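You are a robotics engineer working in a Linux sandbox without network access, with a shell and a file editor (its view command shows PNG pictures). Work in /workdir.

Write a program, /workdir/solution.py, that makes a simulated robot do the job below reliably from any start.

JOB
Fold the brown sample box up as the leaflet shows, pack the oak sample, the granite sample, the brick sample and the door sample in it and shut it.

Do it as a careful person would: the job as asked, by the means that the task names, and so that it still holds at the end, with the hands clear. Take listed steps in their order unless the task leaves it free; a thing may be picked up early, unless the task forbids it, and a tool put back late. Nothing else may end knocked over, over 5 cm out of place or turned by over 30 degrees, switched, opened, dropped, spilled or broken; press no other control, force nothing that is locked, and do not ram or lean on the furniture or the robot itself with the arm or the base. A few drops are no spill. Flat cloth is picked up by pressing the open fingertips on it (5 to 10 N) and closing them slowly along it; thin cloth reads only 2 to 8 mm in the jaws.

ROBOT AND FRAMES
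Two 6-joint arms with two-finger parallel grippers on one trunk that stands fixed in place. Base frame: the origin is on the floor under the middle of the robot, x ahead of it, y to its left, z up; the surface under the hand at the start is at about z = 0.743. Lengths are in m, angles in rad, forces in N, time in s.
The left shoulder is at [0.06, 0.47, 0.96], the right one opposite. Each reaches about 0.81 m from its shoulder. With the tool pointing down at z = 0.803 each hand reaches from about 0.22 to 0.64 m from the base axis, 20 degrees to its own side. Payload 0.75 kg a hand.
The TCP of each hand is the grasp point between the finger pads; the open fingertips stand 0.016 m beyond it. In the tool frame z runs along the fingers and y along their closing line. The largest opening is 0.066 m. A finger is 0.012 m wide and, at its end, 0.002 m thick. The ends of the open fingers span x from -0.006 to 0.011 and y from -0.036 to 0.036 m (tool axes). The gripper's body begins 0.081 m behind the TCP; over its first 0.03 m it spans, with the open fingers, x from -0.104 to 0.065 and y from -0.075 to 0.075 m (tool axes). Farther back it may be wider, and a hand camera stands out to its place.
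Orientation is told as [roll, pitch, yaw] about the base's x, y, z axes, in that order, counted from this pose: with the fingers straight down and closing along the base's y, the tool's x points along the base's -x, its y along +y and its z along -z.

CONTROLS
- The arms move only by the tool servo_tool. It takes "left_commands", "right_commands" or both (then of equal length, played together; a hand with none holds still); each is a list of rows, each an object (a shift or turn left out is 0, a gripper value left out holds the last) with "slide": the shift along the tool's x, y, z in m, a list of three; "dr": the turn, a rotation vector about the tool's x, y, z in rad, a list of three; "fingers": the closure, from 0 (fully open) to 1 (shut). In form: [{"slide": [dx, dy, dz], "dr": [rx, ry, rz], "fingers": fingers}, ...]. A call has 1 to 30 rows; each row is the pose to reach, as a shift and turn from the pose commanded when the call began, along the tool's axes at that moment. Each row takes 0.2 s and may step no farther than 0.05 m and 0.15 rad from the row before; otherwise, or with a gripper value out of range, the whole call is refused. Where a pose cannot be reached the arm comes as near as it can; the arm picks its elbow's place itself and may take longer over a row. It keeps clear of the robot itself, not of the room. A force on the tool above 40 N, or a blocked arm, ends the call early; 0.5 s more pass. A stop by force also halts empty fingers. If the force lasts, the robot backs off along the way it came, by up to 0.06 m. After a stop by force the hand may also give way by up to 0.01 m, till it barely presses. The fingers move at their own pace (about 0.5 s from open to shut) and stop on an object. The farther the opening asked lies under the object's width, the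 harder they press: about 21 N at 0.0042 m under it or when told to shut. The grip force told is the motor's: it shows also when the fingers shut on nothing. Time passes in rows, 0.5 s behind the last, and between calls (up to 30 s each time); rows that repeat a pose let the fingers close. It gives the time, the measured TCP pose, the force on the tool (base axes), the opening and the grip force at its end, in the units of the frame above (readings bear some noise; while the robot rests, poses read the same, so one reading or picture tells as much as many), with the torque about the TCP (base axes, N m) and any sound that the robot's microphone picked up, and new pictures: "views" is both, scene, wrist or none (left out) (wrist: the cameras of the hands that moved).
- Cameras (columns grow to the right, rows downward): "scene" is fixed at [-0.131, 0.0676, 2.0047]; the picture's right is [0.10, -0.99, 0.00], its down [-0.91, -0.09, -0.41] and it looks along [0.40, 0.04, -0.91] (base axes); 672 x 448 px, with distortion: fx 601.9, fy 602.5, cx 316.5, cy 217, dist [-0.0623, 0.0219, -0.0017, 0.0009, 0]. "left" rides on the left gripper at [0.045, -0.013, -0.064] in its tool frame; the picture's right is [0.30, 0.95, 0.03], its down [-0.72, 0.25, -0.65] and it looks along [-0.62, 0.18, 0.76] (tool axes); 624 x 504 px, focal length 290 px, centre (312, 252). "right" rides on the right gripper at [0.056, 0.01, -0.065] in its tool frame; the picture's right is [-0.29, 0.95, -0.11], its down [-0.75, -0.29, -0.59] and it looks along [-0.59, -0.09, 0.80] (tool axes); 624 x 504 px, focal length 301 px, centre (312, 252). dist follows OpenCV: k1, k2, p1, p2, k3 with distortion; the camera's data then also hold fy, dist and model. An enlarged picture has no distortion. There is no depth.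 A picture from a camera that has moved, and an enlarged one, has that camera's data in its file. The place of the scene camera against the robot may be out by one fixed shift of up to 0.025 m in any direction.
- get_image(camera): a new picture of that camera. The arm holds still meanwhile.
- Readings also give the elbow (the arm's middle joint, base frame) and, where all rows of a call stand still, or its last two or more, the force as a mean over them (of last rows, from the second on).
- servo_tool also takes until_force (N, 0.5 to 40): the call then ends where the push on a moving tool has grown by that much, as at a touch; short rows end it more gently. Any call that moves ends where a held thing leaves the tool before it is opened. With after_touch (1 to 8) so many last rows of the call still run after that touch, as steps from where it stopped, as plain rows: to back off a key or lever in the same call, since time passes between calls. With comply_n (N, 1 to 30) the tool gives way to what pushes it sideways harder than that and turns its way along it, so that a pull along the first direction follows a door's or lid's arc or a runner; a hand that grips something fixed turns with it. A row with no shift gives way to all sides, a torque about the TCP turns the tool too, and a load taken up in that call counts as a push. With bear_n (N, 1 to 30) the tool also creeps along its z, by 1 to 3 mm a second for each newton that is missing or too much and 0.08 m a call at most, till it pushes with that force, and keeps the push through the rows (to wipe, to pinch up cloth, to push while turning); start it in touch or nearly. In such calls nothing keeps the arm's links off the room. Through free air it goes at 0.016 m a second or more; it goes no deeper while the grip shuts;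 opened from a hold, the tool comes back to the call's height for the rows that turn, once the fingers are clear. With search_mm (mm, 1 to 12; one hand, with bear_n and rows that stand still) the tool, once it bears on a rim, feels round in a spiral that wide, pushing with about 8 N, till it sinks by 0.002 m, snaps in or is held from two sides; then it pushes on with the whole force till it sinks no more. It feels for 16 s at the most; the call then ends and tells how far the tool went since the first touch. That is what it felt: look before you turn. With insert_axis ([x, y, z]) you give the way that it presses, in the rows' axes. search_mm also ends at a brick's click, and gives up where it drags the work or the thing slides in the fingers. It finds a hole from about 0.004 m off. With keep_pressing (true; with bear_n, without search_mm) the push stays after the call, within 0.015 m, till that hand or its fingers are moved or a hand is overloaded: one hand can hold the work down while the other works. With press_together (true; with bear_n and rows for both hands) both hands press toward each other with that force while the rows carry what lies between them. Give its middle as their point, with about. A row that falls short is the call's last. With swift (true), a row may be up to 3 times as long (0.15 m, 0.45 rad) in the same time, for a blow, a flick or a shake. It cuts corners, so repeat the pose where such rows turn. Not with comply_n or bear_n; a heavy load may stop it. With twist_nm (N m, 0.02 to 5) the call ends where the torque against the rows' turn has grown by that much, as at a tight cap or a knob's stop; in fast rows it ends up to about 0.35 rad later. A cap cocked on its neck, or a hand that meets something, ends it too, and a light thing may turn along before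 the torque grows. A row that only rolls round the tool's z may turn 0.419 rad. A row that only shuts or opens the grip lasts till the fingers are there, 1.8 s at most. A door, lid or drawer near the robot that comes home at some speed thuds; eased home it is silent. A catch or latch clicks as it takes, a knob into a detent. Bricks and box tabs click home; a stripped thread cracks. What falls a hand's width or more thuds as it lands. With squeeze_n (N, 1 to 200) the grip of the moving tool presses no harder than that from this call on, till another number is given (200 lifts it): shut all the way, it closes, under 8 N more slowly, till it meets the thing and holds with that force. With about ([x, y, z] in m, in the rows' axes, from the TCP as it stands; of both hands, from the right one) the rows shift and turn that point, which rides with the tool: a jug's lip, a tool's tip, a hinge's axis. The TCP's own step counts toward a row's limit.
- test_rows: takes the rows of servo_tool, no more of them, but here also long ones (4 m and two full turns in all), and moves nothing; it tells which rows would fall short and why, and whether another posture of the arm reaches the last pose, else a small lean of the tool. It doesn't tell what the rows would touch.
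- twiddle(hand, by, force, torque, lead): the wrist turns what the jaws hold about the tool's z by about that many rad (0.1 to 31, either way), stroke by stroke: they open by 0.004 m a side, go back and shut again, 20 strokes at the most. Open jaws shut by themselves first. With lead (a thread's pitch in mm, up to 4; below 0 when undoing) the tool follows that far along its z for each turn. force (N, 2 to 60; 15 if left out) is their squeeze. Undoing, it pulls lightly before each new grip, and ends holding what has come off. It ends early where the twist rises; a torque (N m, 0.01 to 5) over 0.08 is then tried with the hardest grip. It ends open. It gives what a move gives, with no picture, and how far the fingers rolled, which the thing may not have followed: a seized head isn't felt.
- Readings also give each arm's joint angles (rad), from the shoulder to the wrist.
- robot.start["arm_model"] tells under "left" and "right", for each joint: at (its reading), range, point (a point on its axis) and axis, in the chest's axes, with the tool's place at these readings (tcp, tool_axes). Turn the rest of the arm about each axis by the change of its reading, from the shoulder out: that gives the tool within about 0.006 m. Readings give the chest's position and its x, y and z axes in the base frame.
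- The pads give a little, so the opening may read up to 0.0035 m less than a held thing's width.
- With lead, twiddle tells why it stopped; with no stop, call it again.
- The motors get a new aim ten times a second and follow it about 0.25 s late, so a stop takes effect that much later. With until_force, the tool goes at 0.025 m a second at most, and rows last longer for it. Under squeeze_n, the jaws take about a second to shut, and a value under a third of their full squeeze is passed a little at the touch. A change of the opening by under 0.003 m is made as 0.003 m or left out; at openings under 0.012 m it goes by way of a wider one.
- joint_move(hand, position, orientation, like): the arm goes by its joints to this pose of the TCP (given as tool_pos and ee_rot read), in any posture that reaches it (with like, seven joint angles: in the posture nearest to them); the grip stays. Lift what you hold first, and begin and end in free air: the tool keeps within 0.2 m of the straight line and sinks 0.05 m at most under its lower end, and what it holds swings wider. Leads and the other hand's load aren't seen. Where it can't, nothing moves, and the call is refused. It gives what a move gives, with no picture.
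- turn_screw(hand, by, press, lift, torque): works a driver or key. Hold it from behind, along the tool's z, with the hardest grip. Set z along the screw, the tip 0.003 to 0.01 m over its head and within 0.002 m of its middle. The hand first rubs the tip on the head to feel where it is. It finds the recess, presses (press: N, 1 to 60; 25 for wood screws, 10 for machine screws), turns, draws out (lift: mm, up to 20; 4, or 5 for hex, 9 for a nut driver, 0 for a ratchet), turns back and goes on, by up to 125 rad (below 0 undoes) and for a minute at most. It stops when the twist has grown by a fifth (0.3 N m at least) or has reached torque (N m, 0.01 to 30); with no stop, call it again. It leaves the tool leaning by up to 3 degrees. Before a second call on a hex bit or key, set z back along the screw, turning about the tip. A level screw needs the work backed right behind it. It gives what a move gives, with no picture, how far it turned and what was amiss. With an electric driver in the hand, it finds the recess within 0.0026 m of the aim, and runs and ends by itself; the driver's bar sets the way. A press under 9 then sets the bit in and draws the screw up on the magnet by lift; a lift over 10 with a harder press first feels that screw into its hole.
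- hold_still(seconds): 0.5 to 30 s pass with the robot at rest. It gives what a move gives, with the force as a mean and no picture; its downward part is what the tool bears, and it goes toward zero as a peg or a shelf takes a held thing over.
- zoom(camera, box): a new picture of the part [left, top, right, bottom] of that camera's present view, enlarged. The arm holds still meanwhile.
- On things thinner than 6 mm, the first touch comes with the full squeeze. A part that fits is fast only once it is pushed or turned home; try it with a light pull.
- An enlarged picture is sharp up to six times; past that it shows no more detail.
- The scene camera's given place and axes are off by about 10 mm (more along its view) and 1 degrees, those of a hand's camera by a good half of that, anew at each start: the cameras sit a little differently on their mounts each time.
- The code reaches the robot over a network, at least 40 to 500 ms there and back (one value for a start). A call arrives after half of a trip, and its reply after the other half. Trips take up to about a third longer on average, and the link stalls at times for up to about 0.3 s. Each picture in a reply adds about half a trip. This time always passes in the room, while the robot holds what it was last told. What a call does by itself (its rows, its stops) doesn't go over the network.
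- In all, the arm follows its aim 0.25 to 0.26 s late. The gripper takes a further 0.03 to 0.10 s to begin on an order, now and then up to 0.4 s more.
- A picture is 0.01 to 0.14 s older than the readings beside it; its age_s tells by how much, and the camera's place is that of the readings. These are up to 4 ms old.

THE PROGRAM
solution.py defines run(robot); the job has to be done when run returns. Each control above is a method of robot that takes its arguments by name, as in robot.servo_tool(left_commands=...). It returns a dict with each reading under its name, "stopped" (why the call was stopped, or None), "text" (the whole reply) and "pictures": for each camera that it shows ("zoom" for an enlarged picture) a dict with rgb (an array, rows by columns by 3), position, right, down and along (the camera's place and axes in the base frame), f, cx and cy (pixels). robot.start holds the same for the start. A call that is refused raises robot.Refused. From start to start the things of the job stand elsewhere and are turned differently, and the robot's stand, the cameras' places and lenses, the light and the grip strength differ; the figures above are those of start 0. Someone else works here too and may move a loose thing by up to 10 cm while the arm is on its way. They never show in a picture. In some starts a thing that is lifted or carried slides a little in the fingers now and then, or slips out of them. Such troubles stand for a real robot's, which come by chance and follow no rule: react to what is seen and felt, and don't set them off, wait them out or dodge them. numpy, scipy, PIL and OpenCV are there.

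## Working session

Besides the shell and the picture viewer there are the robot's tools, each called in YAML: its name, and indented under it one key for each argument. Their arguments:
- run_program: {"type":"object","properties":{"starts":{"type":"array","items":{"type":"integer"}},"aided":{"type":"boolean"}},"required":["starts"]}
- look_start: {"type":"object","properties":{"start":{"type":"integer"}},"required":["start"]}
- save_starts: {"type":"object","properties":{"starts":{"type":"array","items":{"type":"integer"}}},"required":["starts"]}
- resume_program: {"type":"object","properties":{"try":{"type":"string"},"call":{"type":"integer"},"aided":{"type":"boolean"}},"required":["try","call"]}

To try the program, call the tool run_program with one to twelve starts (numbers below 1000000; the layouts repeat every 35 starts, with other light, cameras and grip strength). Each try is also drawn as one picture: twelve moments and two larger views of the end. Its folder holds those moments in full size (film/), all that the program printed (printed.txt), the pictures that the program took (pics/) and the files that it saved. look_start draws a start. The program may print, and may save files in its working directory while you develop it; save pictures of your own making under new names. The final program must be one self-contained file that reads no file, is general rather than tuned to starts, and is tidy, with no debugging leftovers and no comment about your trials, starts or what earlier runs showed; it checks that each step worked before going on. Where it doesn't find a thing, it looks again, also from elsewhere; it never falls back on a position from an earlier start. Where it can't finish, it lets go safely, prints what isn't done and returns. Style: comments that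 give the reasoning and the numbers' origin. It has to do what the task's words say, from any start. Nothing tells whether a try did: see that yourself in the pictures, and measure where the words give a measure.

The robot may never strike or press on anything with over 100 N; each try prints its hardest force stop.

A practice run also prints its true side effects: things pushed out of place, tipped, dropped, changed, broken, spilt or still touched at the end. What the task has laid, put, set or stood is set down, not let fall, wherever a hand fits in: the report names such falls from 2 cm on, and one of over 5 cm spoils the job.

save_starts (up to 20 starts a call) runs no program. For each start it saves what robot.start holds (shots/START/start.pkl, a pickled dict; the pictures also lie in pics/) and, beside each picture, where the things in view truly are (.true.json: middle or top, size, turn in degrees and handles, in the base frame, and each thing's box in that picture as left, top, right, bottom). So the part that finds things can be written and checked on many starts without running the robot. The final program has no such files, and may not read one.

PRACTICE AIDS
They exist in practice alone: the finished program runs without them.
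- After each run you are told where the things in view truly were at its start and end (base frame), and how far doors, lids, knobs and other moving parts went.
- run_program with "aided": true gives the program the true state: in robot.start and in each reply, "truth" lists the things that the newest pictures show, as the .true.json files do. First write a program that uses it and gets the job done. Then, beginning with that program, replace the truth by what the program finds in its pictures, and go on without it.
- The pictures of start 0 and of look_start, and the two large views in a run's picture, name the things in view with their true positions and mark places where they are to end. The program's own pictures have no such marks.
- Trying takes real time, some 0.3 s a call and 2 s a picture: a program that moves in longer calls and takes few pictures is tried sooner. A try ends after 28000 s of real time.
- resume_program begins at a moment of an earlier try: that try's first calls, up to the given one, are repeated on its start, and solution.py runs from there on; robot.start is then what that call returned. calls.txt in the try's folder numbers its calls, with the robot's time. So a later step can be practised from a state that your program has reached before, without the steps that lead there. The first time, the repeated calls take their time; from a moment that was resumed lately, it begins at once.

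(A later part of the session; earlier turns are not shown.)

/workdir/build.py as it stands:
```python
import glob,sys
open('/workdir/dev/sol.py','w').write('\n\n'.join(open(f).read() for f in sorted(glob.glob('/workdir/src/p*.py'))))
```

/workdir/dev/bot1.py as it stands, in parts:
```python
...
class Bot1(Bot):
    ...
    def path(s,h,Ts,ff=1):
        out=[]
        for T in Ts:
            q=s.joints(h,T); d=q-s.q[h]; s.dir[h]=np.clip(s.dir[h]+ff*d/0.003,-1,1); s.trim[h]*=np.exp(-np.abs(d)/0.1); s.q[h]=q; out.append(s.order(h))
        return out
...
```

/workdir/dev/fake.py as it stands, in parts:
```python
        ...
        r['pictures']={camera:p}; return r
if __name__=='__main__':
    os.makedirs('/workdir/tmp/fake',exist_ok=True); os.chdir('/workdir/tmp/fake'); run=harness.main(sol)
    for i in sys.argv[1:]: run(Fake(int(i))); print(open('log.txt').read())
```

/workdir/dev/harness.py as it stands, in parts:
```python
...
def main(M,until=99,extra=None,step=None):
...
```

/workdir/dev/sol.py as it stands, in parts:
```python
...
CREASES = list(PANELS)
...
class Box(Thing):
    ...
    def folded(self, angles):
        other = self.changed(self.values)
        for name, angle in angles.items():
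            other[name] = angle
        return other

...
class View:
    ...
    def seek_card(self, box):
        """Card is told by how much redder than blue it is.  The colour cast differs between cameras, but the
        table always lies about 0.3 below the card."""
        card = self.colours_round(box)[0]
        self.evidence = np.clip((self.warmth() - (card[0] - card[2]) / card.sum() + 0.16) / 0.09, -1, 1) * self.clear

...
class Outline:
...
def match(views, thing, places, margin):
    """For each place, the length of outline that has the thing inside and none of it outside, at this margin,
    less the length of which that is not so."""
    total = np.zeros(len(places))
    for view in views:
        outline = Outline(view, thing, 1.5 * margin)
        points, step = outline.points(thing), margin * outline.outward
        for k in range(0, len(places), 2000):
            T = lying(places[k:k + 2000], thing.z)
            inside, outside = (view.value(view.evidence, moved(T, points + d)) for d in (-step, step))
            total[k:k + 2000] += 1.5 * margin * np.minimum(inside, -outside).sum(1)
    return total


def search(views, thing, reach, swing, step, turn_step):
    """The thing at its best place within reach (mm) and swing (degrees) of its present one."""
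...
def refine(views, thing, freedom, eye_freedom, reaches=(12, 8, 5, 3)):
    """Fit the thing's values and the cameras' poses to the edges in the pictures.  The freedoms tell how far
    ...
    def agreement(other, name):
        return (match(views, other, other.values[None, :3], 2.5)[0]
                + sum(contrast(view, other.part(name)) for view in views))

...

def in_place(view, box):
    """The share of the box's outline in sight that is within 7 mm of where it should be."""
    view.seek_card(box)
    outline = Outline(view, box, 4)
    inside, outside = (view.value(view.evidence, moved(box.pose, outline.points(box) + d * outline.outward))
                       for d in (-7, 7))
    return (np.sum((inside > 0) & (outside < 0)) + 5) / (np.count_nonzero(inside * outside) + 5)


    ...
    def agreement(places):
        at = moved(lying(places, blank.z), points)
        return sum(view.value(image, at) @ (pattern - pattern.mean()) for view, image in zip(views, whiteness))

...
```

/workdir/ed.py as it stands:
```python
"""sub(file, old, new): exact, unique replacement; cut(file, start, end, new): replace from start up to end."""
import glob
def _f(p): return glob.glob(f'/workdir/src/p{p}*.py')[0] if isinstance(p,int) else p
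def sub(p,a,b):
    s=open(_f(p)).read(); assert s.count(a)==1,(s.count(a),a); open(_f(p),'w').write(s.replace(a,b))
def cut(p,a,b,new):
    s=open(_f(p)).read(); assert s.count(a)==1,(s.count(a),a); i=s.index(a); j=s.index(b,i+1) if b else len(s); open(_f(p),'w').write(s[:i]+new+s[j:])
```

```bash
cd /workdir && cat > tmp/e.py <<'E'
from ed import *
F='/workdir/dev/fake.py'
sub(F,"if __name__=='__main__':","if __name__=='__main__':\n    fl=sol.find_leaflet; sol.find_leaflet=lambda v,c,b:fl(v[-1:],c[-1:],b)")
E
./py tmp/e.py; time ./py dev/fake.py 11 | cut -c1-130
```

```text
0 0s  survey 
49 122s   leaflet [689. 241. -15.] 0.9
61 143s  find_samples 
69 168s   sample [624.8 -82.9  39.1  73.2  46.9  22.3] 143 1.00 True 
69 168s   sample [ 385.7 -138.8  128.    64.8   42.    20.3] 114 1.00 True 
69 168s   sample [ 424.4 -228.5  151.1   62.8   43.8   21.1] 114 1.00 True 
69 168s   sample [ 522.1 -228.1   68.1   68.6   46.6   20.9] 115 1.00 True 
69 168s   sample [625.1 -82.8  39.1  73.3  47.   22.3] 143 1.00 True 
69 168s   sample [ 522.1 -227.9   68.1   68.6   46.5   20.9] 115 1.00 True 
70 171s  fold_flap far side 83 87
70 171s   pry_up far side
70 171s    choose [407. 134.   0.] 8 1 lee 12
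106 221s   look 406 134 0.1 rs=16 n207 0.99 F7
106 221s   bend far side 149.1
106 221s    choose [406. 134.   0.] 8 1 lee 20
121 263s   look 407 135 0.1 rs=88 n188 0.99 F0
121 263s  fold_flap near side 83 87
121 263s   pry_up near side
121 263s    choose [440. 140.   0.] 0 1 lee 23
121 263s    slide_to [440. 140.   0.]
124 271s     in_place 0.72
133 289s    look 440 140 0.0 n439 1.00 F0
133 289s    choose [440. 140.   0.] 0 1 lee 24
169 339s   look 439 140 0.1 bw=-2 l=3 ls=18 n436 0.99 F7
169 339s   bend near side 149.1
169 339s    choose [439. 140.   0.] -16 1 lee 18
182 377s   look 438 140 0.2 ls=87 rfe=-2 n453 0.99 F0
182 377s  fold_ear far front ear
182 377s   turn_ear far front ear 149.3
182 377s    choose [365. 180.   0.] 0 1 lee 21
182 377s    slide_to [365. 180.   0.]
185 386s     in_place 0.70
193 404s    look 364 180 0.0 wt=-2 l=5 n373 0.99 F0
193 404s    choose [364. 180.   0.] 0 1 lee 20
213 448s   look 364 180 0.1 iw=-2 bw=-5 rfe=89 n373 0.99 F0
213 448s  fold_ear near front ear
213 448s   turn_ear near front ear 149.3
213 448s    choose [410. 180.   0.] 0 1 lee 21
213 448s    slide_to [410. 180.   0.]
225 476s    look 409 180 0.1 l=8 n375 0.99 F0
225 476s    choose [409. 180.   0.] 0 1 lee 21
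244 518s   look 409 180 0.1 lf=-3 lfe=87 n382 0.98 F0
244 518s  raise_front 
244 518s   tip_forward 
244 518s    choose [440. 240. -16.] 0 1 lee 17
244 518s    slide_to [440. 240. -16.]
255 542s    look 439 240 -16.0 fw=3 bw=-8 l=10 lbe=2 llw=2 n366 0.99 F0
255 542s    choose [439. 240. -16.] 0 1 lee 16
274 587s   look 429 206 -15.9 fw=52 wt=-5 iw=-4 n342 0.98 F7
274 587s  lock_front 
274 587s   roll_front 
274 587s    choose [395. 240. -24.] 0 -1 lee 18
274 587s    slide_to [395. 240. -24.]
282 607s    ! heard: click
283 607s    ! heard: click
284 611s    ! heard: click
285 611s    ! heard: click
285 611s    look 394 240 -23.9 bw=-10 l=13 ls=89 n327 0.99 F0
285 611s    choose [394. 240. -24.] 0 -1 lee 19
298 646s    ! heard: click
328 695s   look 394 240 -23.9 fw=90 wt=88 iw=90 l=15 lf=-5 n361 0.98 F7
328 695s  fold_ear far back ear
328 695s   turn_ear far back ear 149.3
328 695s    choose [394. 240. -24.] 0 -1 lee 28
347 738s   look 393 240 -23.8 bw=-13 rbe=87 n372 0.99 F0
347 738s  fold_ear near back ear
347 738s   turn_ear near back ear 149.3
347 738s    choose [393. 240. -24.] 0 -1 lee 27
366 775s   look 392 240 -23.7 wt=85 l=18 lbe=88 rlw=-2 n389 0.99 F0
366 775s  crease_back 
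366 775s   swing_tray 94 94 38
366 775s    choose [392. 240. -24.] 0 -1 lee 15
377 804s   look 392 241 -23.8 b=38 n415 1.00 F0
377 804s  fold_flap far wing 93 98
377 804s   pry_up far wing
377 804s    choose [392. 241. -24.] 8 -1 lee 24
413 856s   look 391 240 -23.7 rlw=18 n199 0.99 F7
413 856s   bend far wing 166.6
413 856s    choose [391. 240. -24.] 8 -1 lee 20
427 901s   look 391 240 -23.6 bw=-15 rlw=98 n175 0.99 F0
427 901s  fold_flap near wing 93 98
427 901s   pry_up near wing
427 901s    choose [395. 180. -24.] 0 1 lee 21
427 901s    slide_to [395. 180. -24.]
437 921s    look 395 180 -24.0 ls=92 rbe=84 lbe=85 n346 0.99 F0
437 921s    choose [395. 180. -24.] 0 1 lee 22
474 974s   look 394 180 -23.9 rs=90 llw=18 n347 0.99 F7
474 974s   bend near wing 166.6
474 974s    choose [394. 180. -24.] 0 1 lee 25
488 1018s   look 394 180 -23.8 lf=-8 lbe=83 llw=98 n359 0.99 F0
488 1018s  fold_flap tuck 56 63
488 1018s   pry_up tuck
488 1018s    choose [395. 140. -32.] 0 1 lee 25
488 1018s    slide_to [395. 140. -32.]
498 1038s    look 394 140 -32.0 b=41 n312 0.99 F0
498 1038s    choose [394. 140. -32.] 0 1 lee 25
533 1086s   look 393 140 -32.1 lf=18 n271 0.99 F7
533 1086s   bend tuck 111.0
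533 1086s    choose [393. 140. -32.] 0 1 lee 24
545 1119s   look 393 140 -32.1 lf=63 n274 1.00 F0
545 1119s  set_tray_down 
545 1119s   swing_tray 0
545 1119s    choose [393. 140. -32.] 0 -1 lee 23
555 1143s   look 392 141 -32.1 b=0 bw=36 lfe=85 n391 0.95 F0
555 1143s  shut 
555 1143s   close_lid 
555 1143s    choose [392. 141. -32.] 0 1 lee 22
576 1191s   look 391 141 -32.0 wt=82 bw=91 l=86 lf=88 rs=93 ls=95 n555 0.97 F0
576 1191s  DONE 391 141 -32.0
576 1191s  real 141s cpu 144s

real	2m21.472s
user	2m17.707s
sys	0m6.805s
```

```bash
cd /workdir && cat > tmp/e.py <<'E'
from ed import *
cut(5,"    for view in views:\n        view.seek_card(box)\n    box = search(views, box, 130","def in_place(",'''    def fitted(other, reaches):
        # Folded creases may give a little in the fit, but only those that were worked on are measured anew.
        fit = refine(views, other, np.r_[5, 5, 2, 3 * (other.values[3:] > 0)], (1, 0.003), reaches)
        return fit._replace(thing=fit.thing.folded({name: other[name] for name in CREASES if name not in unsure}))

    for view in views:
        view.seek_card(box)
    box = search(views, box, 130, 30, 10, 3)
    for again in (False, True):
        box = fitted(search(views, box, 15, 4, 2.5, 0.8), (6, 3)).thing
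        for name in unsure:
            angles = np.maximum(box[name] + np.arange(-8, 8.1), 0) if again else np.arange(0, 130, 3)
            box = max((box.folded({name: angle}) for angle in angles), key=lambda other: agreement(other, name))
    return fitted(box, (4, 3))


''')
E
./py tmp/e.py; python3 build.py; cat > solution.py <<'E'
import sys; sys.path.insert(0,'/workdir/dev')
import sol, harness
run=harness.main(sol)
E
cat > lg <<'E'
#!/bin/sh
# lg RUN [grep -v pattern]
for d in /workdir/runs/$1*; do echo "== $(basename $d)"; grep -v -E "${2:-^$}" $d/log.txt | cut -c1-${W:-150}; done
E
chmod +x lg
```

```text
(no output)
```

run_program:
  starts: [11,5,1,0,7,14]
  aided: true

```text
start 11: the program ran to its end; ended at 151 s after 55 calls; force stops 0; side effects: none; picture: runs/062_start11/film.png
truly, at the start (base frame, m): brown sample box middle [0.407, 0.134, 0.733], turned 0.0 degrees; oak sample middle [0.626, -0.083, 0.742], turned 39.0 degrees; brown sample box inside top [0.407, 0.135, 0.734], turned 0.0 degrees; granite sample middle [0.425, -0.229, 0.742], turned -29.0 degrees; brick sample middle [0.386, -0.139, 0.741], turned -52.0 degrees; door sample middle [0.524, -0.229, 0.74], turned -112.0 degrees; brown sample box back wall middle [0.406, 0.243, 0.733], turned to -0.0 degrees (shut 90.0, open 0.0); brown sample box left side middle [0.282, 0.133, 0.733], turned to 0.0 degrees (shut 90.0, open 0.0); brown sample box left back ear middle [0.282, 0.241, 0.733], turned to 0.0 degrees (shut 90.0, open 0.0); brown sample box front wall middle [0.407, 0.024, 0.733], turned to -0.0 degrees (shut 90.0, open 0.0); brown sample box right side middle [0.531, 0.134, 0.733], turned to 0.0 degrees (shut 90.0, open 0.0); brown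 sample box right back ear middle [0.53, 0.241, 0.733], turned to 0.0 degrees (shut 90.0, open 0.0); brown sample box wall top middle [0.407, -0.007, 0.733], turned to -0.0 degrees (shut 90.0, open 0.0); brown sample box left front ear middle [0.283, 0.026, 0.733], turned to -0.0 degrees (shut 90.0, open 0.0); brown sample box lid middle [0.406, 0.347, 0.733], turned to 0.0 degrees (shut 90.0, open 0.0); brown sample box right front ear middle [0.531, 0.026, 0.733], turned to -0.0 degrees (shut 90.0, open 0.0)
truly, at the end (base frame, m): brown sample box middle [0.407, 0.134, 0.733], turned 0.0 degrees; oak sample middle [0.626, -0.083, 0.742], turned 39.0 degrees; brown sample box inside top [0.407, 0.135, 0.734], turned 0.0 degrees; granite sample middle [0.425, -0.229, 0.742], turned -29.0 degrees; brick sample middle [0.386, -0.139, 0.741], turned -52.0 degrees; door sample middle [0.524, -0.229, 0.74], turned -112.0 degrees; brown sample box back wall middle [0.406, 0.243, 0.733], turned to -0.0 degrees (shut 90.0, open 0.0); brown sample box left side middle [0.282, 0.133, 0.733], turned to 0.0 degrees (shut 90.0, open 0.0); brown sample box left back ear middle [0.282, 0.241, 0.733], turned to 0.0 degrees (shut 90.0, open 0.0); brown sample box right side middle [0.531, 0.134, 0.733], turned to 0.0 degrees (shut 90.0, open 0.0); brown sample box front wall middle [0.407, 0.024, 0.733], turned to 0.0 degrees (shut 90.0, open 0.0); brown sample box right back ear middle [0.53, 0.241, 0.733], turned to 0.0 degrees (shut 90.0, open 0.0); brown sample box lid middle [0.406, 0.347, 0.733], turned to 0.0 degrees (shut 90.0, open 0.0); brown sample box wall top middle [0.407, -0.007, 0.733], turned to -0.0 degrees (shut 90.0, open 0.0); brown sample box left front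 ear middle [0.283, 0.026, 0.733], turned to 0.0 degrees (shut 90.0, open 0.0); brown sample box right front ear middle [0.531, 0.026, 0.733], turned to 0.0 degrees (shut 90.0, open 0.0)
truly, parts that move: brown sample box back wall turns from 90 (shut) to 0 (open) degrees: -0 at the start, -0 to -0 on the way, -0 at the end; brown sample box left side turns from 90 (shut) to 0 (open) degrees: 0 at the start, 0 to 0 on the way, 0 at the end; brown sample box left back ear turns from 90 (shut) to 0 (open) degrees: 0 at the start, 0 to 0 on the way, 0 at the end; brown sample box front wall turns from 90 (shut) to 0 (open) degrees: -0 at the start, -0 to -0 on the way, 0 at the end; brown sample box right side turns from 90 (shut) to 0 (open) degrees: 0 at the start, 0 to 0 on the way, 0 at the end; brown sample box right back ear turns from 90 (shut) to 0 (open) degrees: 0 at the start, 0 to 0 on the way, 0 at the end; brown sample box wall top turns from 90 (shut) to 0 (open) degrees: -0 at the start, -0 to -0 on the way, -0 at the end; brown sample box left front ear turns from 90 (shut) to 0 (open) degrees: -0 at the start, -0 to -0 on the way, 0 at the end

start 5: the program ran to its end; ended at 500 s after 201 calls; force stops 0; side effects: none; picture: runs/062_start5/film.png
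truly, at the start (base frame, m): brown sample box middle [0.272, 0.373, 0.741], turned 15.0 degrees; oak sample middle [0.224, 0.11, 0.751], turned -34.0 degrees; brown sample box inside top [0.271, 0.374, 0.743], turned 15.0 degrees; granite sample middle [0.481, 0.004, 0.749], turned -130.0 degrees; brick sample middle [0.347, 0.022, 0.75], turned 6.0 degrees; door sample middle [0.418, 0.178, 0.749], turned -130.0 degrees; brown sample box right side middle [0.392, 0.405, 0.741], turned to 0.0 degrees (shut 90.0, open 0.0); brown sample box back wall middle [0.244, 0.478, 0.741], turned to -0.0 degrees (shut 90.0, open 0.0); brown sample box inner wall middle [0.316, 0.208, 0.741], turned to -0.0 degrees (shut 90.0, open 0.0); brown sample box right back ear middle [0.364, 0.509, 0.741], turned to 0.0 degrees (shut 90.0, open 0.0); brown sample box front wall middle [0.3, 0.267, 0.741], turned to -0.0 degrees (shut 90.0, open 0.0); brown sample box right front ear middle [0.42, 0.301, 0.741], turned to -0.0 degrees (shut 90.0, open 0.0); brown sample box wall top middle [0.308, 0.237, 0.741], turned to -0.0 degrees (shut 90.0, open 0.0); leaflet middle [0.599, 0.392, 0.872], turned -74.0 degrees; brown sample box lid middle [0.217, 0.578, 0.741], turned to 0.0 degrees (shut 90.0, open 0.0); brown sample box right lid wing middle [0.325, 0.611, 0.741], turned to 0.0 degrees (shut 90.0, open 0.0)
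truly, at the end (base frame, m): brown sample box middle [0.4, 0.291, 0.741], turned 24.0 degrees; oak sample middle [0.224, 0.11, 0.751], turned -34.0 degrees; brown sample box inside top [0.4, 0.292, 0.743], turned 24.0 degrees; granite sample middle [0.481, 0.004, 0.749], turned -130.0 degrees; brick sample middle [0.347, 0.022, 0.75], turned 6.0 degrees; door sample middle [0.496, 0.088, 0.749], turned -159.0 degrees; brown sample box left side middle [0.287, 0.241, 0.747], turned to 13.1 degrees (shut 90.0, open 0.0); brown sample box left front ear middle [0.331, 0.143, 0.747], turned to 0.0 degrees (shut 90.0, open 0.0); brown sample box front wall middle [0.444, 0.191, 0.741], turned to 0.0 degrees (shut 90.0, open 0.0); brown sample box wall top middle [0.457, 0.163, 0.741], turned to -0.0 degrees (shut 90.0, open 0.0); brown sample box left back ear middle [0.244, 0.34, 0.747], turned to 0.3 degrees (shut 90.0, open 0.0); brown sample box right side middle [0.491, 0.331, 0.769], turned to 84.0 degrees (shut 90.0, open 0.0); brown sample box inner wall middle [0.469, 0.135, 0.741], turned to -0.0 degrees (shut 90.0, open 0.0); brown sample box right front ear middle [0.537, 0.234, 0.768], turned to -5.8 degrees (shut 90.0, open 0.0); brown sample box back wall middle [0.356, 0.391, 0.741], turned to -0.0 degrees (shut 90.0, open 0.0); brown sample box right back ear middle [0.451, 0.431, 0.768], turned to -7.2 degrees (shut 90.0, open 0.0)
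truly, parts that move: brown sample box right side turns from 90 (shut) to 0 (open) degrees: 0 at the start, 0 to 135.9 on the way, 84 at the end; brown sample box back wall turns from 90 (shut) to 0 (open) degrees: -0 at the start, -0.1 to 0.1 on the way, -0 at the end; brown sample box inner wall turns from 90 (shut) to 0 (open) degrees: -0 at the start, -0 to -0 on the way, -0 at the end; brown sample box right back ear turns from 90 (shut) to 0 (open) degrees: 0 at the start, -7.2 to 0 on the way, -7.2 at the end; brown sample box front wall turns from 90 (shut) to 0 (open) degrees: -0 at the start, -0 to 0.1 on the way, 0 at the end; brown sample box right front ear turns from 90 (shut) to 0 (open) degrees: -0 at the start, -7.1 to -0 on the way, -5.8 at the end; brown sample box wall top turns from 90 (shut) to 0 (open) degrees: -0 at the start, -0 to -0 on the way, -0 at the end; brown sample box lid turns from 90 (shut) to 0 (open) degrees: 0 at the start, -0.1 to 0.1 on the way, 0 at the end

start 1: the program ran to its end; ended at 158 s after 56 calls; force stops 0; side effects: none; picture: runs/062_start1/film.png
truly, at the start (base frame, m): brown sample box middle [0.473, 0.166, 0.732], turned -17.0 degrees; oak sample middle [0.427, -0.122, 0.741], turned 47.0 degrees; brown sample box inside top [0.473, 0.167, 0.734], turned -17.0 degrees; granite sample middle [0.522, -0.228, 0.741], turned -84.0 degrees; brick sample middle [0.351, -0.209, 0.74], turned -66.0 degrees; door sample middle [0.569, -0.08, 0.739], turned 177.0 degrees; brown sample box left front ear middle [0.323, 0.098, 0.732], turned to -0.0 degrees (shut 90.0, open 0.0); brown sample box front wall middle [0.441, 0.061, 0.732], turned to -0.0 degrees (shut 90.0, open 0.0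); brown sample box wall top middle [0.433, 0.031, 0.732], turned to -0.0 degrees (shut 90.0, open 0.0); brown sample box inner wall middle [0.424, 0.002, 0.732], turned to -0.0 degrees (shut 90.0, open 0.0); brown sample box left side middle [0.354, 0.201, 0.732], turned to 0.0 degrees (shut 90.0, open 0.0); brown sample box right front ear middle [0.561, 0.027, 0.732], turned to -0.0 degrees (shut 90.0, open 0.0); brown sample box left back ear middle [0.385, 0.304, 0.732], turned to 0.0 degrees (shut 90.0, open 0.0); brown sample box back wall middle [0.504, 0.27, 0.732], turned to -0.0 degrees (shut 90.0, open 0.0); brown sample box right side middle [0.592, 0.13, 0.732], turned to 0.0 degrees (shut 90.0, open 0.0); brown sample box right back ear middle [0.623, 0.233, 0.732], turned to 0.0 degrees (shut 90.0, open 0.0)
truly, at the end (base frame, m): brown sample box middle [0.473, 0.165, 0.732], turned -17.0 degrees; oak sample middle [0.427, -0.122, 0.741], turned 47.0 degrees; brown sample box inside top [0.474, 0.167, 0.734], turned -17.0 degrees; granite sample middle [0.522, -0.228, 0.741], turned -84.0 degrees; brick sample middle [0.351, -0.209, 0.74], turned -66.0 degrees; door sample middle [0.569, -0.08, 0.739], turned 177.0 degrees; brown sample box back wall middle [0.505, 0.27, 0.732], turned to -0.0 degrees (shut 90.0, open 0.0); brown sample box left side middle [0.354, 0.201, 0.732], turned to 0.0 degrees (shut 90.0, open 0.0); brown sample box left back ear middle [0.385, 0.304, 0.732], turned to 0.0 degrees (shut 90.0, open 0.0); brown sample box right side middle [0.592, 0.13, 0.732], turned to 0.0 degrees (shut 90.0, open 0.0); brown sample box right back ear middle [0.623, 0.233, 0.732], turned to 0.0 degrees (shut 90.0, open 0.0); brown sample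 box front wall middle [0.442, 0.061, 0.732], turned to 0.0 degrees (shut 90.0, open 0.0); brown sample box lid middle [0.535, 0.37, 0.732], turned to 0.0 degrees (shut 90.0, open 0.0); brown sample box wall top middle [0.433, 0.031, 0.732], turned to -0.0 degrees (shut 90.0, open 0.0); brown sample box left front ear middle [0.324, 0.098, 0.732], turned to 0.0 degrees (shut 90.0, open 0.0); brown sample box left lid wing middle [0.427, 0.405, 0.732], turned to 0.0 degrees (shut 90.0, open 0.0)
truly, parts that move: brown sample box left front ear turns from 90 (shut) to 0 (open) degrees: -0 at the start, -0 to -0 on the way, 0 at the end; brown sample box front wall turns from 90 (shut) to 0 (open) degrees: -0 at the start, -0 to -0 on the way, 0 at the end; brown sample box wall top turns from 90 (shut) to 0 (open) degrees: -0 at the start, -0 to -0 on the way, -0 at the end; brown sample box inner wall turns from 90 (shut) to 0 (open) degrees: -0 at the start, -0 to -0 on the way, -0 at the end; brown sample box left side turns from 90 (shut) to 0 (open) degrees: 0 at the start, 0 to 0 on the way, 0 at the end; brown sample box right front ear turns from 90 (shut) to 0 (open) degrees: -0 at the start, -0 to -0 on the way, 0 at the end; brown sample box left back ear turns from 90 (shut) to 0 (open) degrees: 0 at the start, 0 to 0 on the way, 0 at the end; brown sample box back wall turns from 90 (shut) to 0 (open) degrees: -0 at the start, -0 to -0 on the way, -0 at the end

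start 0: the program ran to its end; ended at 139 s after 52 calls; force stops 0; side effects: none; picture: runs/062_start0/film.png
truly, at the start (base frame, m): brown sample box middle [0.335, 0.189, 0.745], turned 25.0 degrees; oak sample middle [0.542, -0.071, 0.755], turned 105.0 degrees; brown sample box inside top [0.335, 0.191, 0.746], turned 25.0 degrees; granite sample middle [0.396, -0.039, 0.754], turned -169.0 degrees; brick sample middle [0.283, -0.191, 0.753], turned 15.0 degrees; door sample middle [0.421, -0.134, 0.753], turned 32.0 degrees; brown sample box inner wall middle [0.407, 0.035, 0.745], turned to -0.0 degrees (shut 90.0, open 0.0); brown sample box left front ear middle [0.268, 0.039, 0.745], turned to -0.0 degrees (shut 90.0, open 0.0); brown sample box front wall middle [0.382, 0.09, 0.745], turned to -0.0 degrees (shut 90.0, open 0.0); brown sample box wall top middle [0.395, 0.062, 0.745], turned to -0.0 degrees (shut 90.0, open 0.0); brown sample box left side middle [0.223, 0.137, 0.745], turned to 0.0 degrees (shut 90.0, open 0.0); brown sample box back wall middle [0.289, 0.288, 0.745], turned to -0.0 degrees (shut 90.0, open 0.0); brown sample box right side middle [0.448, 0.242, 0.745], turned to 0.0 degrees (shut 90.0, open 0.0); brown sample box left back ear middle [0.177, 0.234, 0.745], turned to 0.0 degrees (shut 90.0, open 0.0); brown sample box right front ear middle [0.493, 0.144, 0.745], turned to -0.0 degrees (shut 90.0, open 0.0); brown sample box right back ear middle [0.402, 0.339, 0.745], turned to 0.0 degrees (shut 90.0, open 0.0)
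truly, at the end (base frame, m): brown sample box middle [0.335, 0.189, 0.745], turned 25.0 degrees; oak sample middle [0.542, -0.071, 0.755], turned 105.0 degrees; brown sample box inside top [0.335, 0.191, 0.746], turned 25.0 degrees; granite sample middle [0.396, -0.039, 0.754], turned -169.0 degrees; brick sample middle [0.283, -0.191, 0.753], turned 15.0 degrees; door sample middle [0.421, -0.134, 0.753], turned 32.0 degrees; brown sample box right side middle [0.448, 0.242, 0.745], turned to 0.0 degrees (shut 90.0, open 0.0); brown sample box front wall middle [0.382, 0.09, 0.745], turned to -0.0 degrees (shut 90.0, open 0.0); brown sample box right front ear middle [0.493, 0.144, 0.745], turned to -0.0 degrees (shut 90.0, open 0.0); brown sample box wall top middle [0.395, 0.062, 0.745], turned to -0.0 degrees (shut 90.0, open 0.0); brown sample box inner wall middle [0.407, 0.035, 0.745], turned to -0.0 degrees (shut 90.0, open 0.0); brown sample box back wall middle [0.289, 0.288, 0.745], turned to -0.0 degrees (shut 90.0, open 0.0); brown sample box right back ear middle [0.402, 0.339, 0.745], turned to 0.0 degrees (shut 90.0, open 0.0); brown sample box left side middle [0.223, 0.137, 0.745], turned to 0.0 degrees (shut 90.0, open 0.0); brown sample box left front ear middle [0.268, 0.039, 0.745], turned to -0.0 degrees (shut 90.0, open 0.0); brown sample box left back ear middle [0.177, 0.234, 0.745], turned to 0.0 degrees (shut 90.0, open 0.0)
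truly, parts that move: brown sample box inner wall turns from 90 (shut) to 0 (open) degrees: -0 at the start, -0 to -0 on the way, -0 at the end; brown sample box left front ear turns from 90 (shut) to 0 (open) degrees: -0 at the start, -0 to -0 on the way, -0 at the end; brown sample box front wall turns from 90 (shut) to 0 (open) degrees: -0 at the start, -0 to -0 on the way, -0 at the end; brown sample box wall top turns from 90 (shut) to 0 (open) degrees: -0 at the start, -0 to -0 on the way, -0 at the end; brown sample box left side turns from 90 (shut) to 0 (open) degrees: 0 at the start, 0 to 0 on the way, 0 at the end; brown sample box back wall turns from 90 (shut) to 0 (open) degrees: -0 at the start, -0 to -0 on the way, -0 at the end; brown sample box right side turns from 90 (shut) to 0 (open) degrees: 0 at the start, 0 to 0 on the way, 0 at the end; brown sample box left back ear turns from 90 (shut) to 0 (open) degrees: 0 at the start, 0 to 0 on the way, 0 at the end

start 7: the program ran to its end; ended at 262 s after 111 calls; force stops 0; side effects: sample box is still touched; sample box right side is still touched; picture: runs/062_start7/film.png
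truly, at the start (base frame, m): brown sample box middle [0.439, 0.31, 0.739], turned 7.0 degrees; oak sample middle [0.417, -0.06, 0.748], turned -166.0 degrees; brown sample box inside top [0.438, 0.312, 0.74], turned 7.0 degrees; granite sample middle [0.258, -0.12, 0.748], turned -95.0 degrees; brick sample middle [0.321, -0.037, 0.747], turned 161.0 degrees; door sample middle [0.562, -0.124, 0.747], turned 103.0 degrees; brown sample box front wall middle [0.453, 0.202, 0.739], turned to -0.0 degrees (shut 90.0, open 0.0); brown sample box left side middle [0.315, 0.294, 0.739], turned to 0.0 degrees (shut 90.0, open 0.0); brown sample box wall top middle [0.457, 0.171, 0.739], turned to -0.0 degrees (shut 90.0, open 0.0); brown sample box left front ear middle [0.33, 0.187, 0.739], turned to -0.0 degrees (shut 90.0, open 0.0); brown sample box inner wall middle [0.461, 0.141, 0.739], turned to -0.0 degrees (shut 90.0, open 0.0); brown sample box back wall middle [0.424, 0.418, 0.739], turned to -0.0 degrees (shut 90.0, open 0.0); brown sample box left back ear middle [0.302, 0.401, 0.739], turned to 0.0 degrees (shut 90.0, open 0.0); brown sample box right side middle [0.562, 0.326, 0.739], turned to 0.0 degrees (shut 90.0, open 0.0); brown sample box right front ear middle [0.576, 0.22, 0.739], turned to -0.0 degrees (shut 90.0, open 0.0); brown sample box right back ear middle [0.548, 0.433, 0.739], turned to 0.0 degrees (shut 90.0, open 0.0)
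truly, at the end (base frame, m): brown sample box middle [0.429, 0.312, 0.739], turned 7.0 degrees; oak sample middle [0.417, -0.06, 0.748], turned -166.0 degrees; brown sample box inside top [0.429, 0.313, 0.74], turned 7.0 degrees; granite sample middle [0.258, -0.12, 0.748], turned -95.0 degrees; brick sample middle [0.321, -0.037, 0.747], turned 161.0 degrees; door sample middle [0.562, -0.124, 0.747], turned 103.0 degrees; brown sample box right side middle [0.552, 0.326, 0.744], turned to 11.5 degrees (shut 90.0, open 0.0); brown sample box right front ear middle [0.564, 0.22, 0.744], turned to 0.0 degrees (shut 90.0, open 0.0); brown sample box right back ear middle [0.539, 0.433, 0.744], turned to 0.0 degrees (shut 90.0, open 0.0); brown sample box front wall middle [0.442, 0.203, 0.739], turned to 0.1 degrees (shut 90.0, open 0.0); brown sample box back wall middle [0.416, 0.42, 0.739], turned to 0.0 degrees (shut 90.0, open 0.0); brown sample box wall top middle [0.446, 0.173, 0.739], turned to -0.0 degrees (shut 90.0, open 0.0); brown sample box inner wall middle [0.449, 0.142, 0.739], turned to -0.0 degrees (shut 90.0, open 0.0); leaflet middle [0.765, 0.3, 0.87], turned -97.0 degrees; brown sample box right lid wing middle [0.516, 0.54, 0.739], turned to 0.0 degrees (shut 90.0, open 0.0); brown sample box left side middle [0.306, 0.297, 0.739], turned to 0.0 degrees (shut 90.0, open 0.0)
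truly, parts that move: brown sample box front wall turns from 90 (shut) to 0 (open) degrees: -0 at the start, -0 to 0.1 on the way, 0.1 at the end; brown sample box left side turns from 90 (shut) to 0 (open) degrees: 0 at the start, 0 to 0 on the way, 0 at the end; brown sample box wall top turns from 90 (shut) to 0 (open) degrees: -0 at the start, -0 to -0 on the way, -0 at the end; brown sample box left front ear turns from 90 (shut) to 0 (open) degrees: -0 at the start, -0 to -0 on the way, 0 at the end; brown sample box inner wall turns from 90 (shut) to 0 (open) degrees: -0 at the start, -0 to -0 on the way, -0 at the end; brown sample box back wall turns from 90 (shut) to 0 (open) degrees: -0 at the start, -0 to -0 on the way, 0 at the end; brown sample box left back ear turns from 90 (shut) to 0 (open) degrees: 0 at the start, 0 to 0 on the way, 0 at the end; brown sample box right side turns from 90 (shut) to 0 (open) degrees: 0 at the start, 0 to 40.2 on the way, 11.5 at the end

start 14: the program ran to its end; ended at 640 s after 272 calls; force stops 0; side effects: none; picture: runs/062_start14/film.png
truly, at the start (base frame, m): brown sample box middle [0.447, 0.251, 0.747], turned -31.0 degrees; oak sample middle [0.422, -0.026, 0.756], turned 108.0 degrees; brown sample box inside top [0.448, 0.253, 0.749], turned -31.0 degrees; granite sample middle [0.342, -0.046, 0.756], turned -63.0 degrees; brick sample middle [0.534, -0.006, 0.755], turned 133.0 degrees; door sample middle [0.494, -0.169, 0.755], turned -30.0 degrees; brown sample box front wall middle [0.391, 0.157, 0.747], turned to -0.0 degrees (shut 90.0, open 0.0); brown sample box wall top middle [0.375, 0.131, 0.747], turned to -0.0 degrees (shut 90.0, open 0.0); brown sample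 box left front ear middle [0.285, 0.223, 0.747], turned to -0.0 degrees (shut 90.0, open 0.0); brown sample box inner wall middle [0.359, 0.105, 0.747], turned to -0.0 degrees (shut 90.0, open 0.0); brown sample box left side middle [0.341, 0.315, 0.747], turned to 0.0 degrees (shut 90.0, open 0.0); brown sample box right front ear middle [0.498, 0.095, 0.747], turned to -0.0 degrees (shut 90.0, open 0.0); brown sample box right side middle [0.554, 0.187, 0.747], turned to 0.0 degrees (shut 90.0, open 0.0); brown sample box back wall middle [0.503, 0.345, 0.747], turned to -0.0 degrees (shut 90.0, open 0.0); brown sample box left back ear middle [0.396, 0.407, 0.747], turned to 0.0 degrees (shut 90.0, open 0.0); brown sample box right back ear middle [0.609, 0.28, 0.747], turned to 0.0 degrees (shut 90.0, open 0.0)
truly, at the end (base frame, m): brown sample box middle [0.478, 0.419, 0.747], turned -43.0 degrees; oak sample middle [0.422, -0.026, 0.756], turned 108.0 degrees; brown sample box inside top [0.479, 0.42, 0.749], turned -43.0 degrees; granite sample middle [0.342, -0.046, 0.756], turned -63.0 degrees; brick sample middle [0.534, -0.006, 0.755], turned 133.0 degrees; door sample middle [0.494, -0.169, 0.755], turned -30.0 degrees; brown sample box right side middle [0.553, 0.348, 0.774], turned to 75.9 degrees (shut 90.0, open 0.0); brown sample box right back ear middle [0.627, 0.426, 0.774], turned to -1.1 degrees (shut 90.0, open 0.0); brown sample box back wall middle [0.553, 0.498, 0.747], turned to 0.0 degrees (shut 90.0, open 0.0); brown sample box right front ear middle [0.48, 0.269, 0.774], turned to -1.1 degrees (shut 90.0, open 0.0); brown sample box left side middle [0.388, 0.504, 0.747], turned to 0.6 degrees (shut 90.0, open 0.0); brown sample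 box front wall middle [0.403, 0.339, 0.747], turned to -0.0 degrees (shut 90.0, open 0.0); brown sample box left back ear middle [0.462, 0.582, 0.748], turned to 0.2 degrees (shut 90.0, open 0.0); brown sample box wall top middle [0.382, 0.317, 0.747], turned to 0.0 degrees (shut 90.0, open 0.0); brown sample box lid middle [0.624, 0.574, 0.747], turned to -0.0 degrees (shut 90.0, open 0.0); brown sample box left front ear middle [0.314, 0.426, 0.748], turned to 0.7 degrees (shut 90.0, open 0.0)
truly, parts that move: brown sample box front wall turns from 90 (shut) to 0 (open) degrees: -0 at the start, -0.1 to 0.8 on the way, -0 at the end; brown sample box wall top turns from 90 (shut) to 0 (open) degrees: -0 at the start, -0 to 0.1 on the way, 0 at the end; brown sample box left front ear turns from 90 (shut) to 0 (open) degrees: -0 at the start, -0 to 0.8 on the way, 0.7 at the end; brown sample box inner wall turns from 90 (shut) to 0 (open) degrees: -0 at the start, -0 to 0.1 on the way, 0 at the end; brown sample box left side turns from 90 (shut) to 0 (open) degrees: 0 at the start, 0 to 0.7 on the way, 0.6 at the end; brown sample box right front ear turns from 90 (shut) to 0 (open) degrees: -0 at the start, -1.3 to 0.1 on the way, -1.1 at the end; brown sample box right side turns from 90 (shut) to 0 (open) degrees: 0 at the start, -0.1 to 134.4 on the way, 75.9 at the end; brown sample box back wall turns from 90 (shut) to 0 (open) degrees: -0 at the start, -0.5 to 0.1 on the way, 0 at the end
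```

```bash
cd /workdir && ./lg 062 'SETBACK|real|survey $' | sed 's/FAILED .*\] /FAILED /'
```

```text
== 062_start0
16 34s   no sighting
18 40s   no sighting
24 56s   no sighting
32 77s   no sighting
39 98s   no sighting
43 107s   no sighting
50 133s   leaflet [549.  344.   16.3] 4.2
52 139s  FAILED Setback('the box is out of sigh
== 062_start1
50 144s   leaflet [652. 191. -12.] 5.9
52 151s   in_place 0.56
56 157s   in_place 0.43
56 157s  FAILED Setback('the box was moved during the calibration')
== 062_start11
18 40s   no sighting
22 51s   no sighting
39 102s   no sighting
43 112s   no sighting
49 138s   leaflet [687. 254. -13.] 3.8
51 144s   in_place 0.70
55 151s   in_place 0.33
55 151s  FAILED Setback('the box was moved during the calibration')
== 062_start14
50 138s   leaflet [710.  204.   -3.7] 3.7
62 160s  find_samples 
71 194s   sample [414.8 -23.7 107.4  76.2  51.4  20.4] 154 0.96 True oak s d[-7.  2.] -1 size[75. 48. 22.]
71 194s   sample [526.1  -3.5 132.6  63.9  42.4  20. ] 90 0.99 True brick d[-8.  3.] -0 size[63. 41. 19.]
71 194s   sample [334.4 -43.7 117.4  60.5  41.9  19.4] 79 0.75 True grani d[-8.  2.] 0 size[61. 42. 22.]
71 194s   sample [ 487.2 -165.   149.2   65.7   47.5   18.4] 118 0.81 True door  d[-7.  4.] -1 size[69. 47. 19.]
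71 194s   sample [259.  372.1  85.4  68.   44.9  20.5] 17 0.59 True -
71 194s   sample [235.6  73.7  85.8  69.6  44.9  20.5] 31 0.36 False -
71 194s   sample [224.4 -50.5  85.6  67.6  45.   20.5] 10 0.17 False -
71 194s   sample [ 696.1 -289.6  170.6   67.    45.4   20.5] 11 1.00 False -
71 194s   sample [418.4  -6.6  16.6  68.6  44.7  21.2] 66 0.52 True oak s d[-4. 19.] 89 size[75. 48. 22.]
71 194s   sample [ 383.8 -261.5  172.3   68.    44.8   20.5] 6 0.08 False -
72 199s  fold_flap far side 83 87
72 199s   pry_up far side
72 199s    choose [438. 252. -31.] -16 1 lee 10
106 247s   look 441 248 -31.7 (d-11,1,0 t0) n198 0.98 F31
106 247s   pry_up far side
106 247s    choose [500. 420. -32.] 0 -1 lee 16
106 247s    slide_to [500.  420.  -31.7]
115 271s    look 501 387 -31.0 (d-9,1,-0 t0) n209 0.95 F20
115 271s    choose [501. 387. -31.] 0 -1 lee 7
146 321s   look 495 390 -30.3 (d-10,1,-0 t0) rs=12/11 n244 0.97 F32
146 321s   pry_up far side
146 321s    choose [495. 390. -30.] 0 -1 lee 7
175 369s   look 493 392 -30.5 (d-9,1,0 t0) rs=31/27 n219 0.95 F32
175 369s   bend far side 149.1
175 369s    choose [493. 392. -31.] 8 -1 lee 16
193 418s   look 492 391 -31.0 (d-11,1,0 t0) rs=77/78 n161 0.81 F10
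193 418s   bend far side 158.6
193 418s    choose [492. 391. -31.] 8 -1 lee 28
199 437s    STOP stopped in row 16 (left hand): the held thing left the tool; the commanded pose is now the measured one
210 472s   look 473 412 -36.9 (d-8,-1,0 t0) rs=77/75 n152 0.72 F10
210 472s   bend far side 168.1
210 472s    choose [485. 400. -40.] 0 -1 lee 17
210 472s    slide_to [485. 400. -40.]
221 502s    look 487 396 -40.5 (d-10,0,-1 t0) rs=77/81 n168 0.98 F11
221 502s    choose [487. 396. -41.] 0 -1 lee 17
229 522s    STOP stopped in row 18 (left hand): the held thing left the tool; the commanded pose is now the measured one
239 551s   look 475 420 -44.7 (d-6,-0,-1 t0) rs=79/76 n138 0.68 F8
239 551s   bend far side 176
239 551s    choose [485. 400. -40.] 0 -1 lee 17
239 551s    slide_to [485. 400. -40.]
250 582s    look 486 396 -40.7 (d-11,0,0 t0) rs=79/82 n177 0.99 F8
250 582s    choose [486. 396. -41.] 0 -1 lee 18
258 601s    STOP stopped in row 14 (left hand): the held thing left the tool; the commanded pose is now the measured one
272 640s  FAILED Setback('the box does not look as it should')
== 062_start5
17 33s   no sighting
19 41s   no sighting
33 82s   no sighting
42 108s   no sighting
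51 141s   leaflet [513. 363.  15.] 2.4
63 162s  find_samples 
72 192s   sample [350.8  19.5   5.2  64.4  40.4  19.1] 140 0.98 True brick d[ 4. -2.] -1 size[62. 40. 20.]
72 192s   sample [ 589.9 -257.9   12.5   82.7   47.    22.7] 46 0.49 False -
72 192s   sample [485.5  -1.8  47.4  66.5  49.4  20.4] 60 0.44 False grani d[ 5. -6.] -3 size[70. 49. 19.]
72 192s   sample [ 331.9 -141.     6.5   68.1   46.7   20.6] 22 0.28 False -
72 192s   sample [786.2 -53.9   2.5  72.8  32.6  19.6] 63 0.44 False -
72 192s   sample [ 659.6 -393.8   17.3   67.4   44.3   21. ] 22 0.33 False -
72 192s   sample [ 302.1 -229.9  104.9   68.4   44.7   20.5] 2 0.13 False -
72 192s   sample [ 298.7 -162.4  103.    64.    44.1   20.5] 6 0.14 False -
72 192s   sample [ 627.3 -229.7    2.    69.1   48.    21. ] 29 0.26 False -
80 214s   sample [351.1  19.4   5.2  64.3  40.3  19.2] 202 0.99 True brick d[ 4. -3.] -1 size[62. 40. 20.]
80 214s   sample [229.9 108.1 144.3  67.7  43.6  21.9] 51 0.89 True oak s d[ 6. -2.] -2 size[68. 44. 23.]
80 214s   sample [485.1  -2.2  48.1  64.6  50.   19.3] 108 0.45 False grani d[ 4. -6.] -2 size[70. 49. 19.]
80 214s   sample [ 581.1 -298.5  104.2   68.7   48.9   21.6] 43 0.21 False -
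80 214s   sample [788.9 -53.4   2.6  72.9  33.1  19.6] 59 0.41 False -
80 214s   sample [236.9  93.2  58.3  60.9  40.5  21.1] 21 0.39 False oak s d[ 13. -17.] -88 size[68. 44. 23.]
80 214s   sample [ 272.  -178.2   62.6   72.    45.    20.7] 27 0.28 False -
80 214s   sample [ 600.3 -259.2   15.1   68.7   45.2   20.2] 47 0.22 False -
87 235s   sample [350.1  19.1   5.2  64.   40.2  19.2] 230 0.98 True brick d[ 3. -3.] -1 size[62. 40. 20.]
87 235s   sample [227.5 108.5 144.4  68.1  46.1  20.7] 105 0.89 True oak s d[ 4. -1.] -2 size[68. 44. 23.]
87 235s   sample [483.8  -1.7  48.1  68.5  48.4  16.7] 203 0.54 True grani d[ 3. -6.] -2 size[70. 49. 19.]
87 235s   sample [ 589.7 -320.7  102.3   62.8   46.9   21.1] 62 0.23 False -
87 235s   sample [227.  108.9 144.5  68.9  46.3  20.2] 105 0.88 True oak s d[ 3. -1.] -2 size[68. 44. 23.]
87 235s   sample [ 272.  -178.2   62.6   72.    45.    20.7] 27 0.25 False -
88 239s  fold_flap far side 83 87
88 239s   pry_up far side
88 239s    choose [277. 369.  14.] 0 1 lee 13
121 289s   look 275 370 14.2 (d5,-4,-1 t0) rs=15/13 n177 0.88 F36
121 289s   bend far side 149.1
121 289s    choose [275. 370.  14.] -16 1 lee 13
138 336s   look 274 375 13.0 (d5,-3,-1 t0) rs=79/79 n151 0.88 F12
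138 336s   bend far side 158.6
138 336s    choose [274. 375.  13.] -16 1 lee 14
144 354s    STOP stopped in row 11 (left hand): the held thing left the tool; the commanded pose is now the measured one
155 403s   look 258 376 11.0 (d5,-3,-1 t0) rs=84/84 rfe=0/-7 rbe=0/-7 n153 0.84 F5
155 403s  fold_flap near side 83 87
155 403s   pry_up near side
155 403s    choose [395. 280.  24.] 0 -1 lee 8
155 403s    slide_to [395. 280.  24.]
157 412s     in_place 0.80
165 433s    look 397 280 22.8 (d3,-6,-1 t0) n210 0.61 F9
165 433s    choose [397. 280.  23.] 0 -1 lee 9
188 470s    STOP stopped in row 2 (left hand): the held thing left the tool; the commanded pose is now the measured one
201 500s  FAILED Setback('the box does not look as it should')
== 062_start7
18 38s   no sighting
42 109s   no sighting
50 139s   leaflet [665.  320.   -6.3] 4.8
62 158s  find_samples 
71 187s   sample [417.4 -58.9  14.4  77.7  49.2  19.5] 149 0.92 True oak s d[0. 1.] 0 size[75. 49. 21.]
71 187s   sample [319.9 -36.1 162.4  67.1  40.5  18.9] 86 0.75 True brick d[-1.  1.] 1 size[61. 39. 20.]
71 187s   sample [ 259.7 -119.4   86.4   65.4   47.2   20.6] 34 0.60 True grani d[2. 1.] 1 size[61. 42. 21.]
71 187s   sample [ 737.3 -317.1  153.4   67.    32.7   20.5] 19 0.70 False -
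71 187s   sample [ 714.8 -305.4  153.5   66.6   31.4   20.6] 31 0.79 False -
71 187s   sample [ 563.3 -123.2  103.4   68.    44.6   20.5] 2 0.02 False door  d[1. 1.] 0 size[67. 46. 18.]
71 187s   sample [220.6 283.9  78.8  68.   45.1  20.5] 9 0.22 False -
71 187s   sample [ 513.1 -393.7   77.7   63.1   44.4   19.1] 20 0.24 False -
71 187s   sample [224.8 373.2 137.1  67.9  45.2  20.5] 5 0.08 False -
71 187s   sample [ 325.6 -248.     2.2   67.3   45.    20.5] 2 0.11 False -
79 209s   sample [417.7 -58.4  14.4  78.6  49.5  16.8] 216 0.93 True oak s d[1. 2.] 0 size[75. 49. 21.]
79 209s   sample [320.8 -36.5 162.5  65.1  40.5  19. ] 134 0.79 True brick d[-0.  1.] 2 size[61. 39. 20.]
79 209s   sample [ 258.8 -119.5   86.9   64.6   47.1   19.9] 53 0.45 False grani d[1. 1.] 2 size[61. 42. 21.]
79 209s   sample [ 287.5 -230.   168.2   68.2   44.5   20.5] 20 0.30 False -
79 209s   sample [ 747.9 -357.3   -4.3   65.9   33.    20.6] 38 0.60 False -
79 209s   sample [208.5 283.4 -10.4  67.8  45.9  20.5] 8 0.10 False -
79 209s   sample [ 563.4 -126.5  101.8   67.4   45.1   20.5] 6 0.03 False door  d[ 1. -2.] -1 size[67. 46. 18.]
79 209s   sample [187.  192.  150.   67.8  44.9  20.5] 2 0.07 False -
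79 209s   sample [209.  231.8  77.1  68.   45.1  20.5] 14 0.24 False -
79 209s   sample [182.7  68.3  77.6  68.   44.8  20.5] 5 0.20 False -
86 228s   sample [416.8 -58.9  14.4  78.   49.2  18. ] 307 0.93 True oak s d[-0.  1.] 0 size[75. 49. 21.]
86 228s   sample [320.8 -36.5 162.5  65.1  40.5  19. ] 134 0.79 True brick d[-0.  1.] 2 size[61. 39. 20.]
86 228s   sample [ 258.8 -119.5   86.9   64.6   47.1   19.9] 53 0.45 False grani d[1. 1.] 2 size[61. 42. 21.]
86 228s   sample [ 287.5 -230.   168.2   68.2   44.5   20.5] 20 0.30 False -
86 228s   sample [208.5 283.4 -10.4  67.8  45.9  20.5] 8 0.10 False -
86 228s   sample [ 562.3 -125.9  103.4   67.3   44.8   20.3] 8 0.02 False door  d[ 0. -2.] 0 size[67. 46. 18.]
86 228s   sample [187.  192.  150.   67.8  44.9  20.5] 2 0.07 False -
86 228s   sample [209.  231.8  77.1  68.   45.1  20.5] 14 0.24 False -
86 228s   sample [182.7  68.3  77.6  68.   44.8  20.5] 5 0.20 False -
87 233s  fold_flap far side 83 87
87 233s   pry_up far side
87 233s    choose [436. 311.   8.] 0 1 lee 20
108 257s    STOP stopped in row 2 (left hand): the held thing left the tool; the commanded pose is now the measured one
111 262s    ! left hand out of reach, approached as far as the arm can: row 1 (row 1: the arm can't take that pose from this posture; short by 0.0 m a
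111 262s  FAILED Setback('a pose was out of reach')
```

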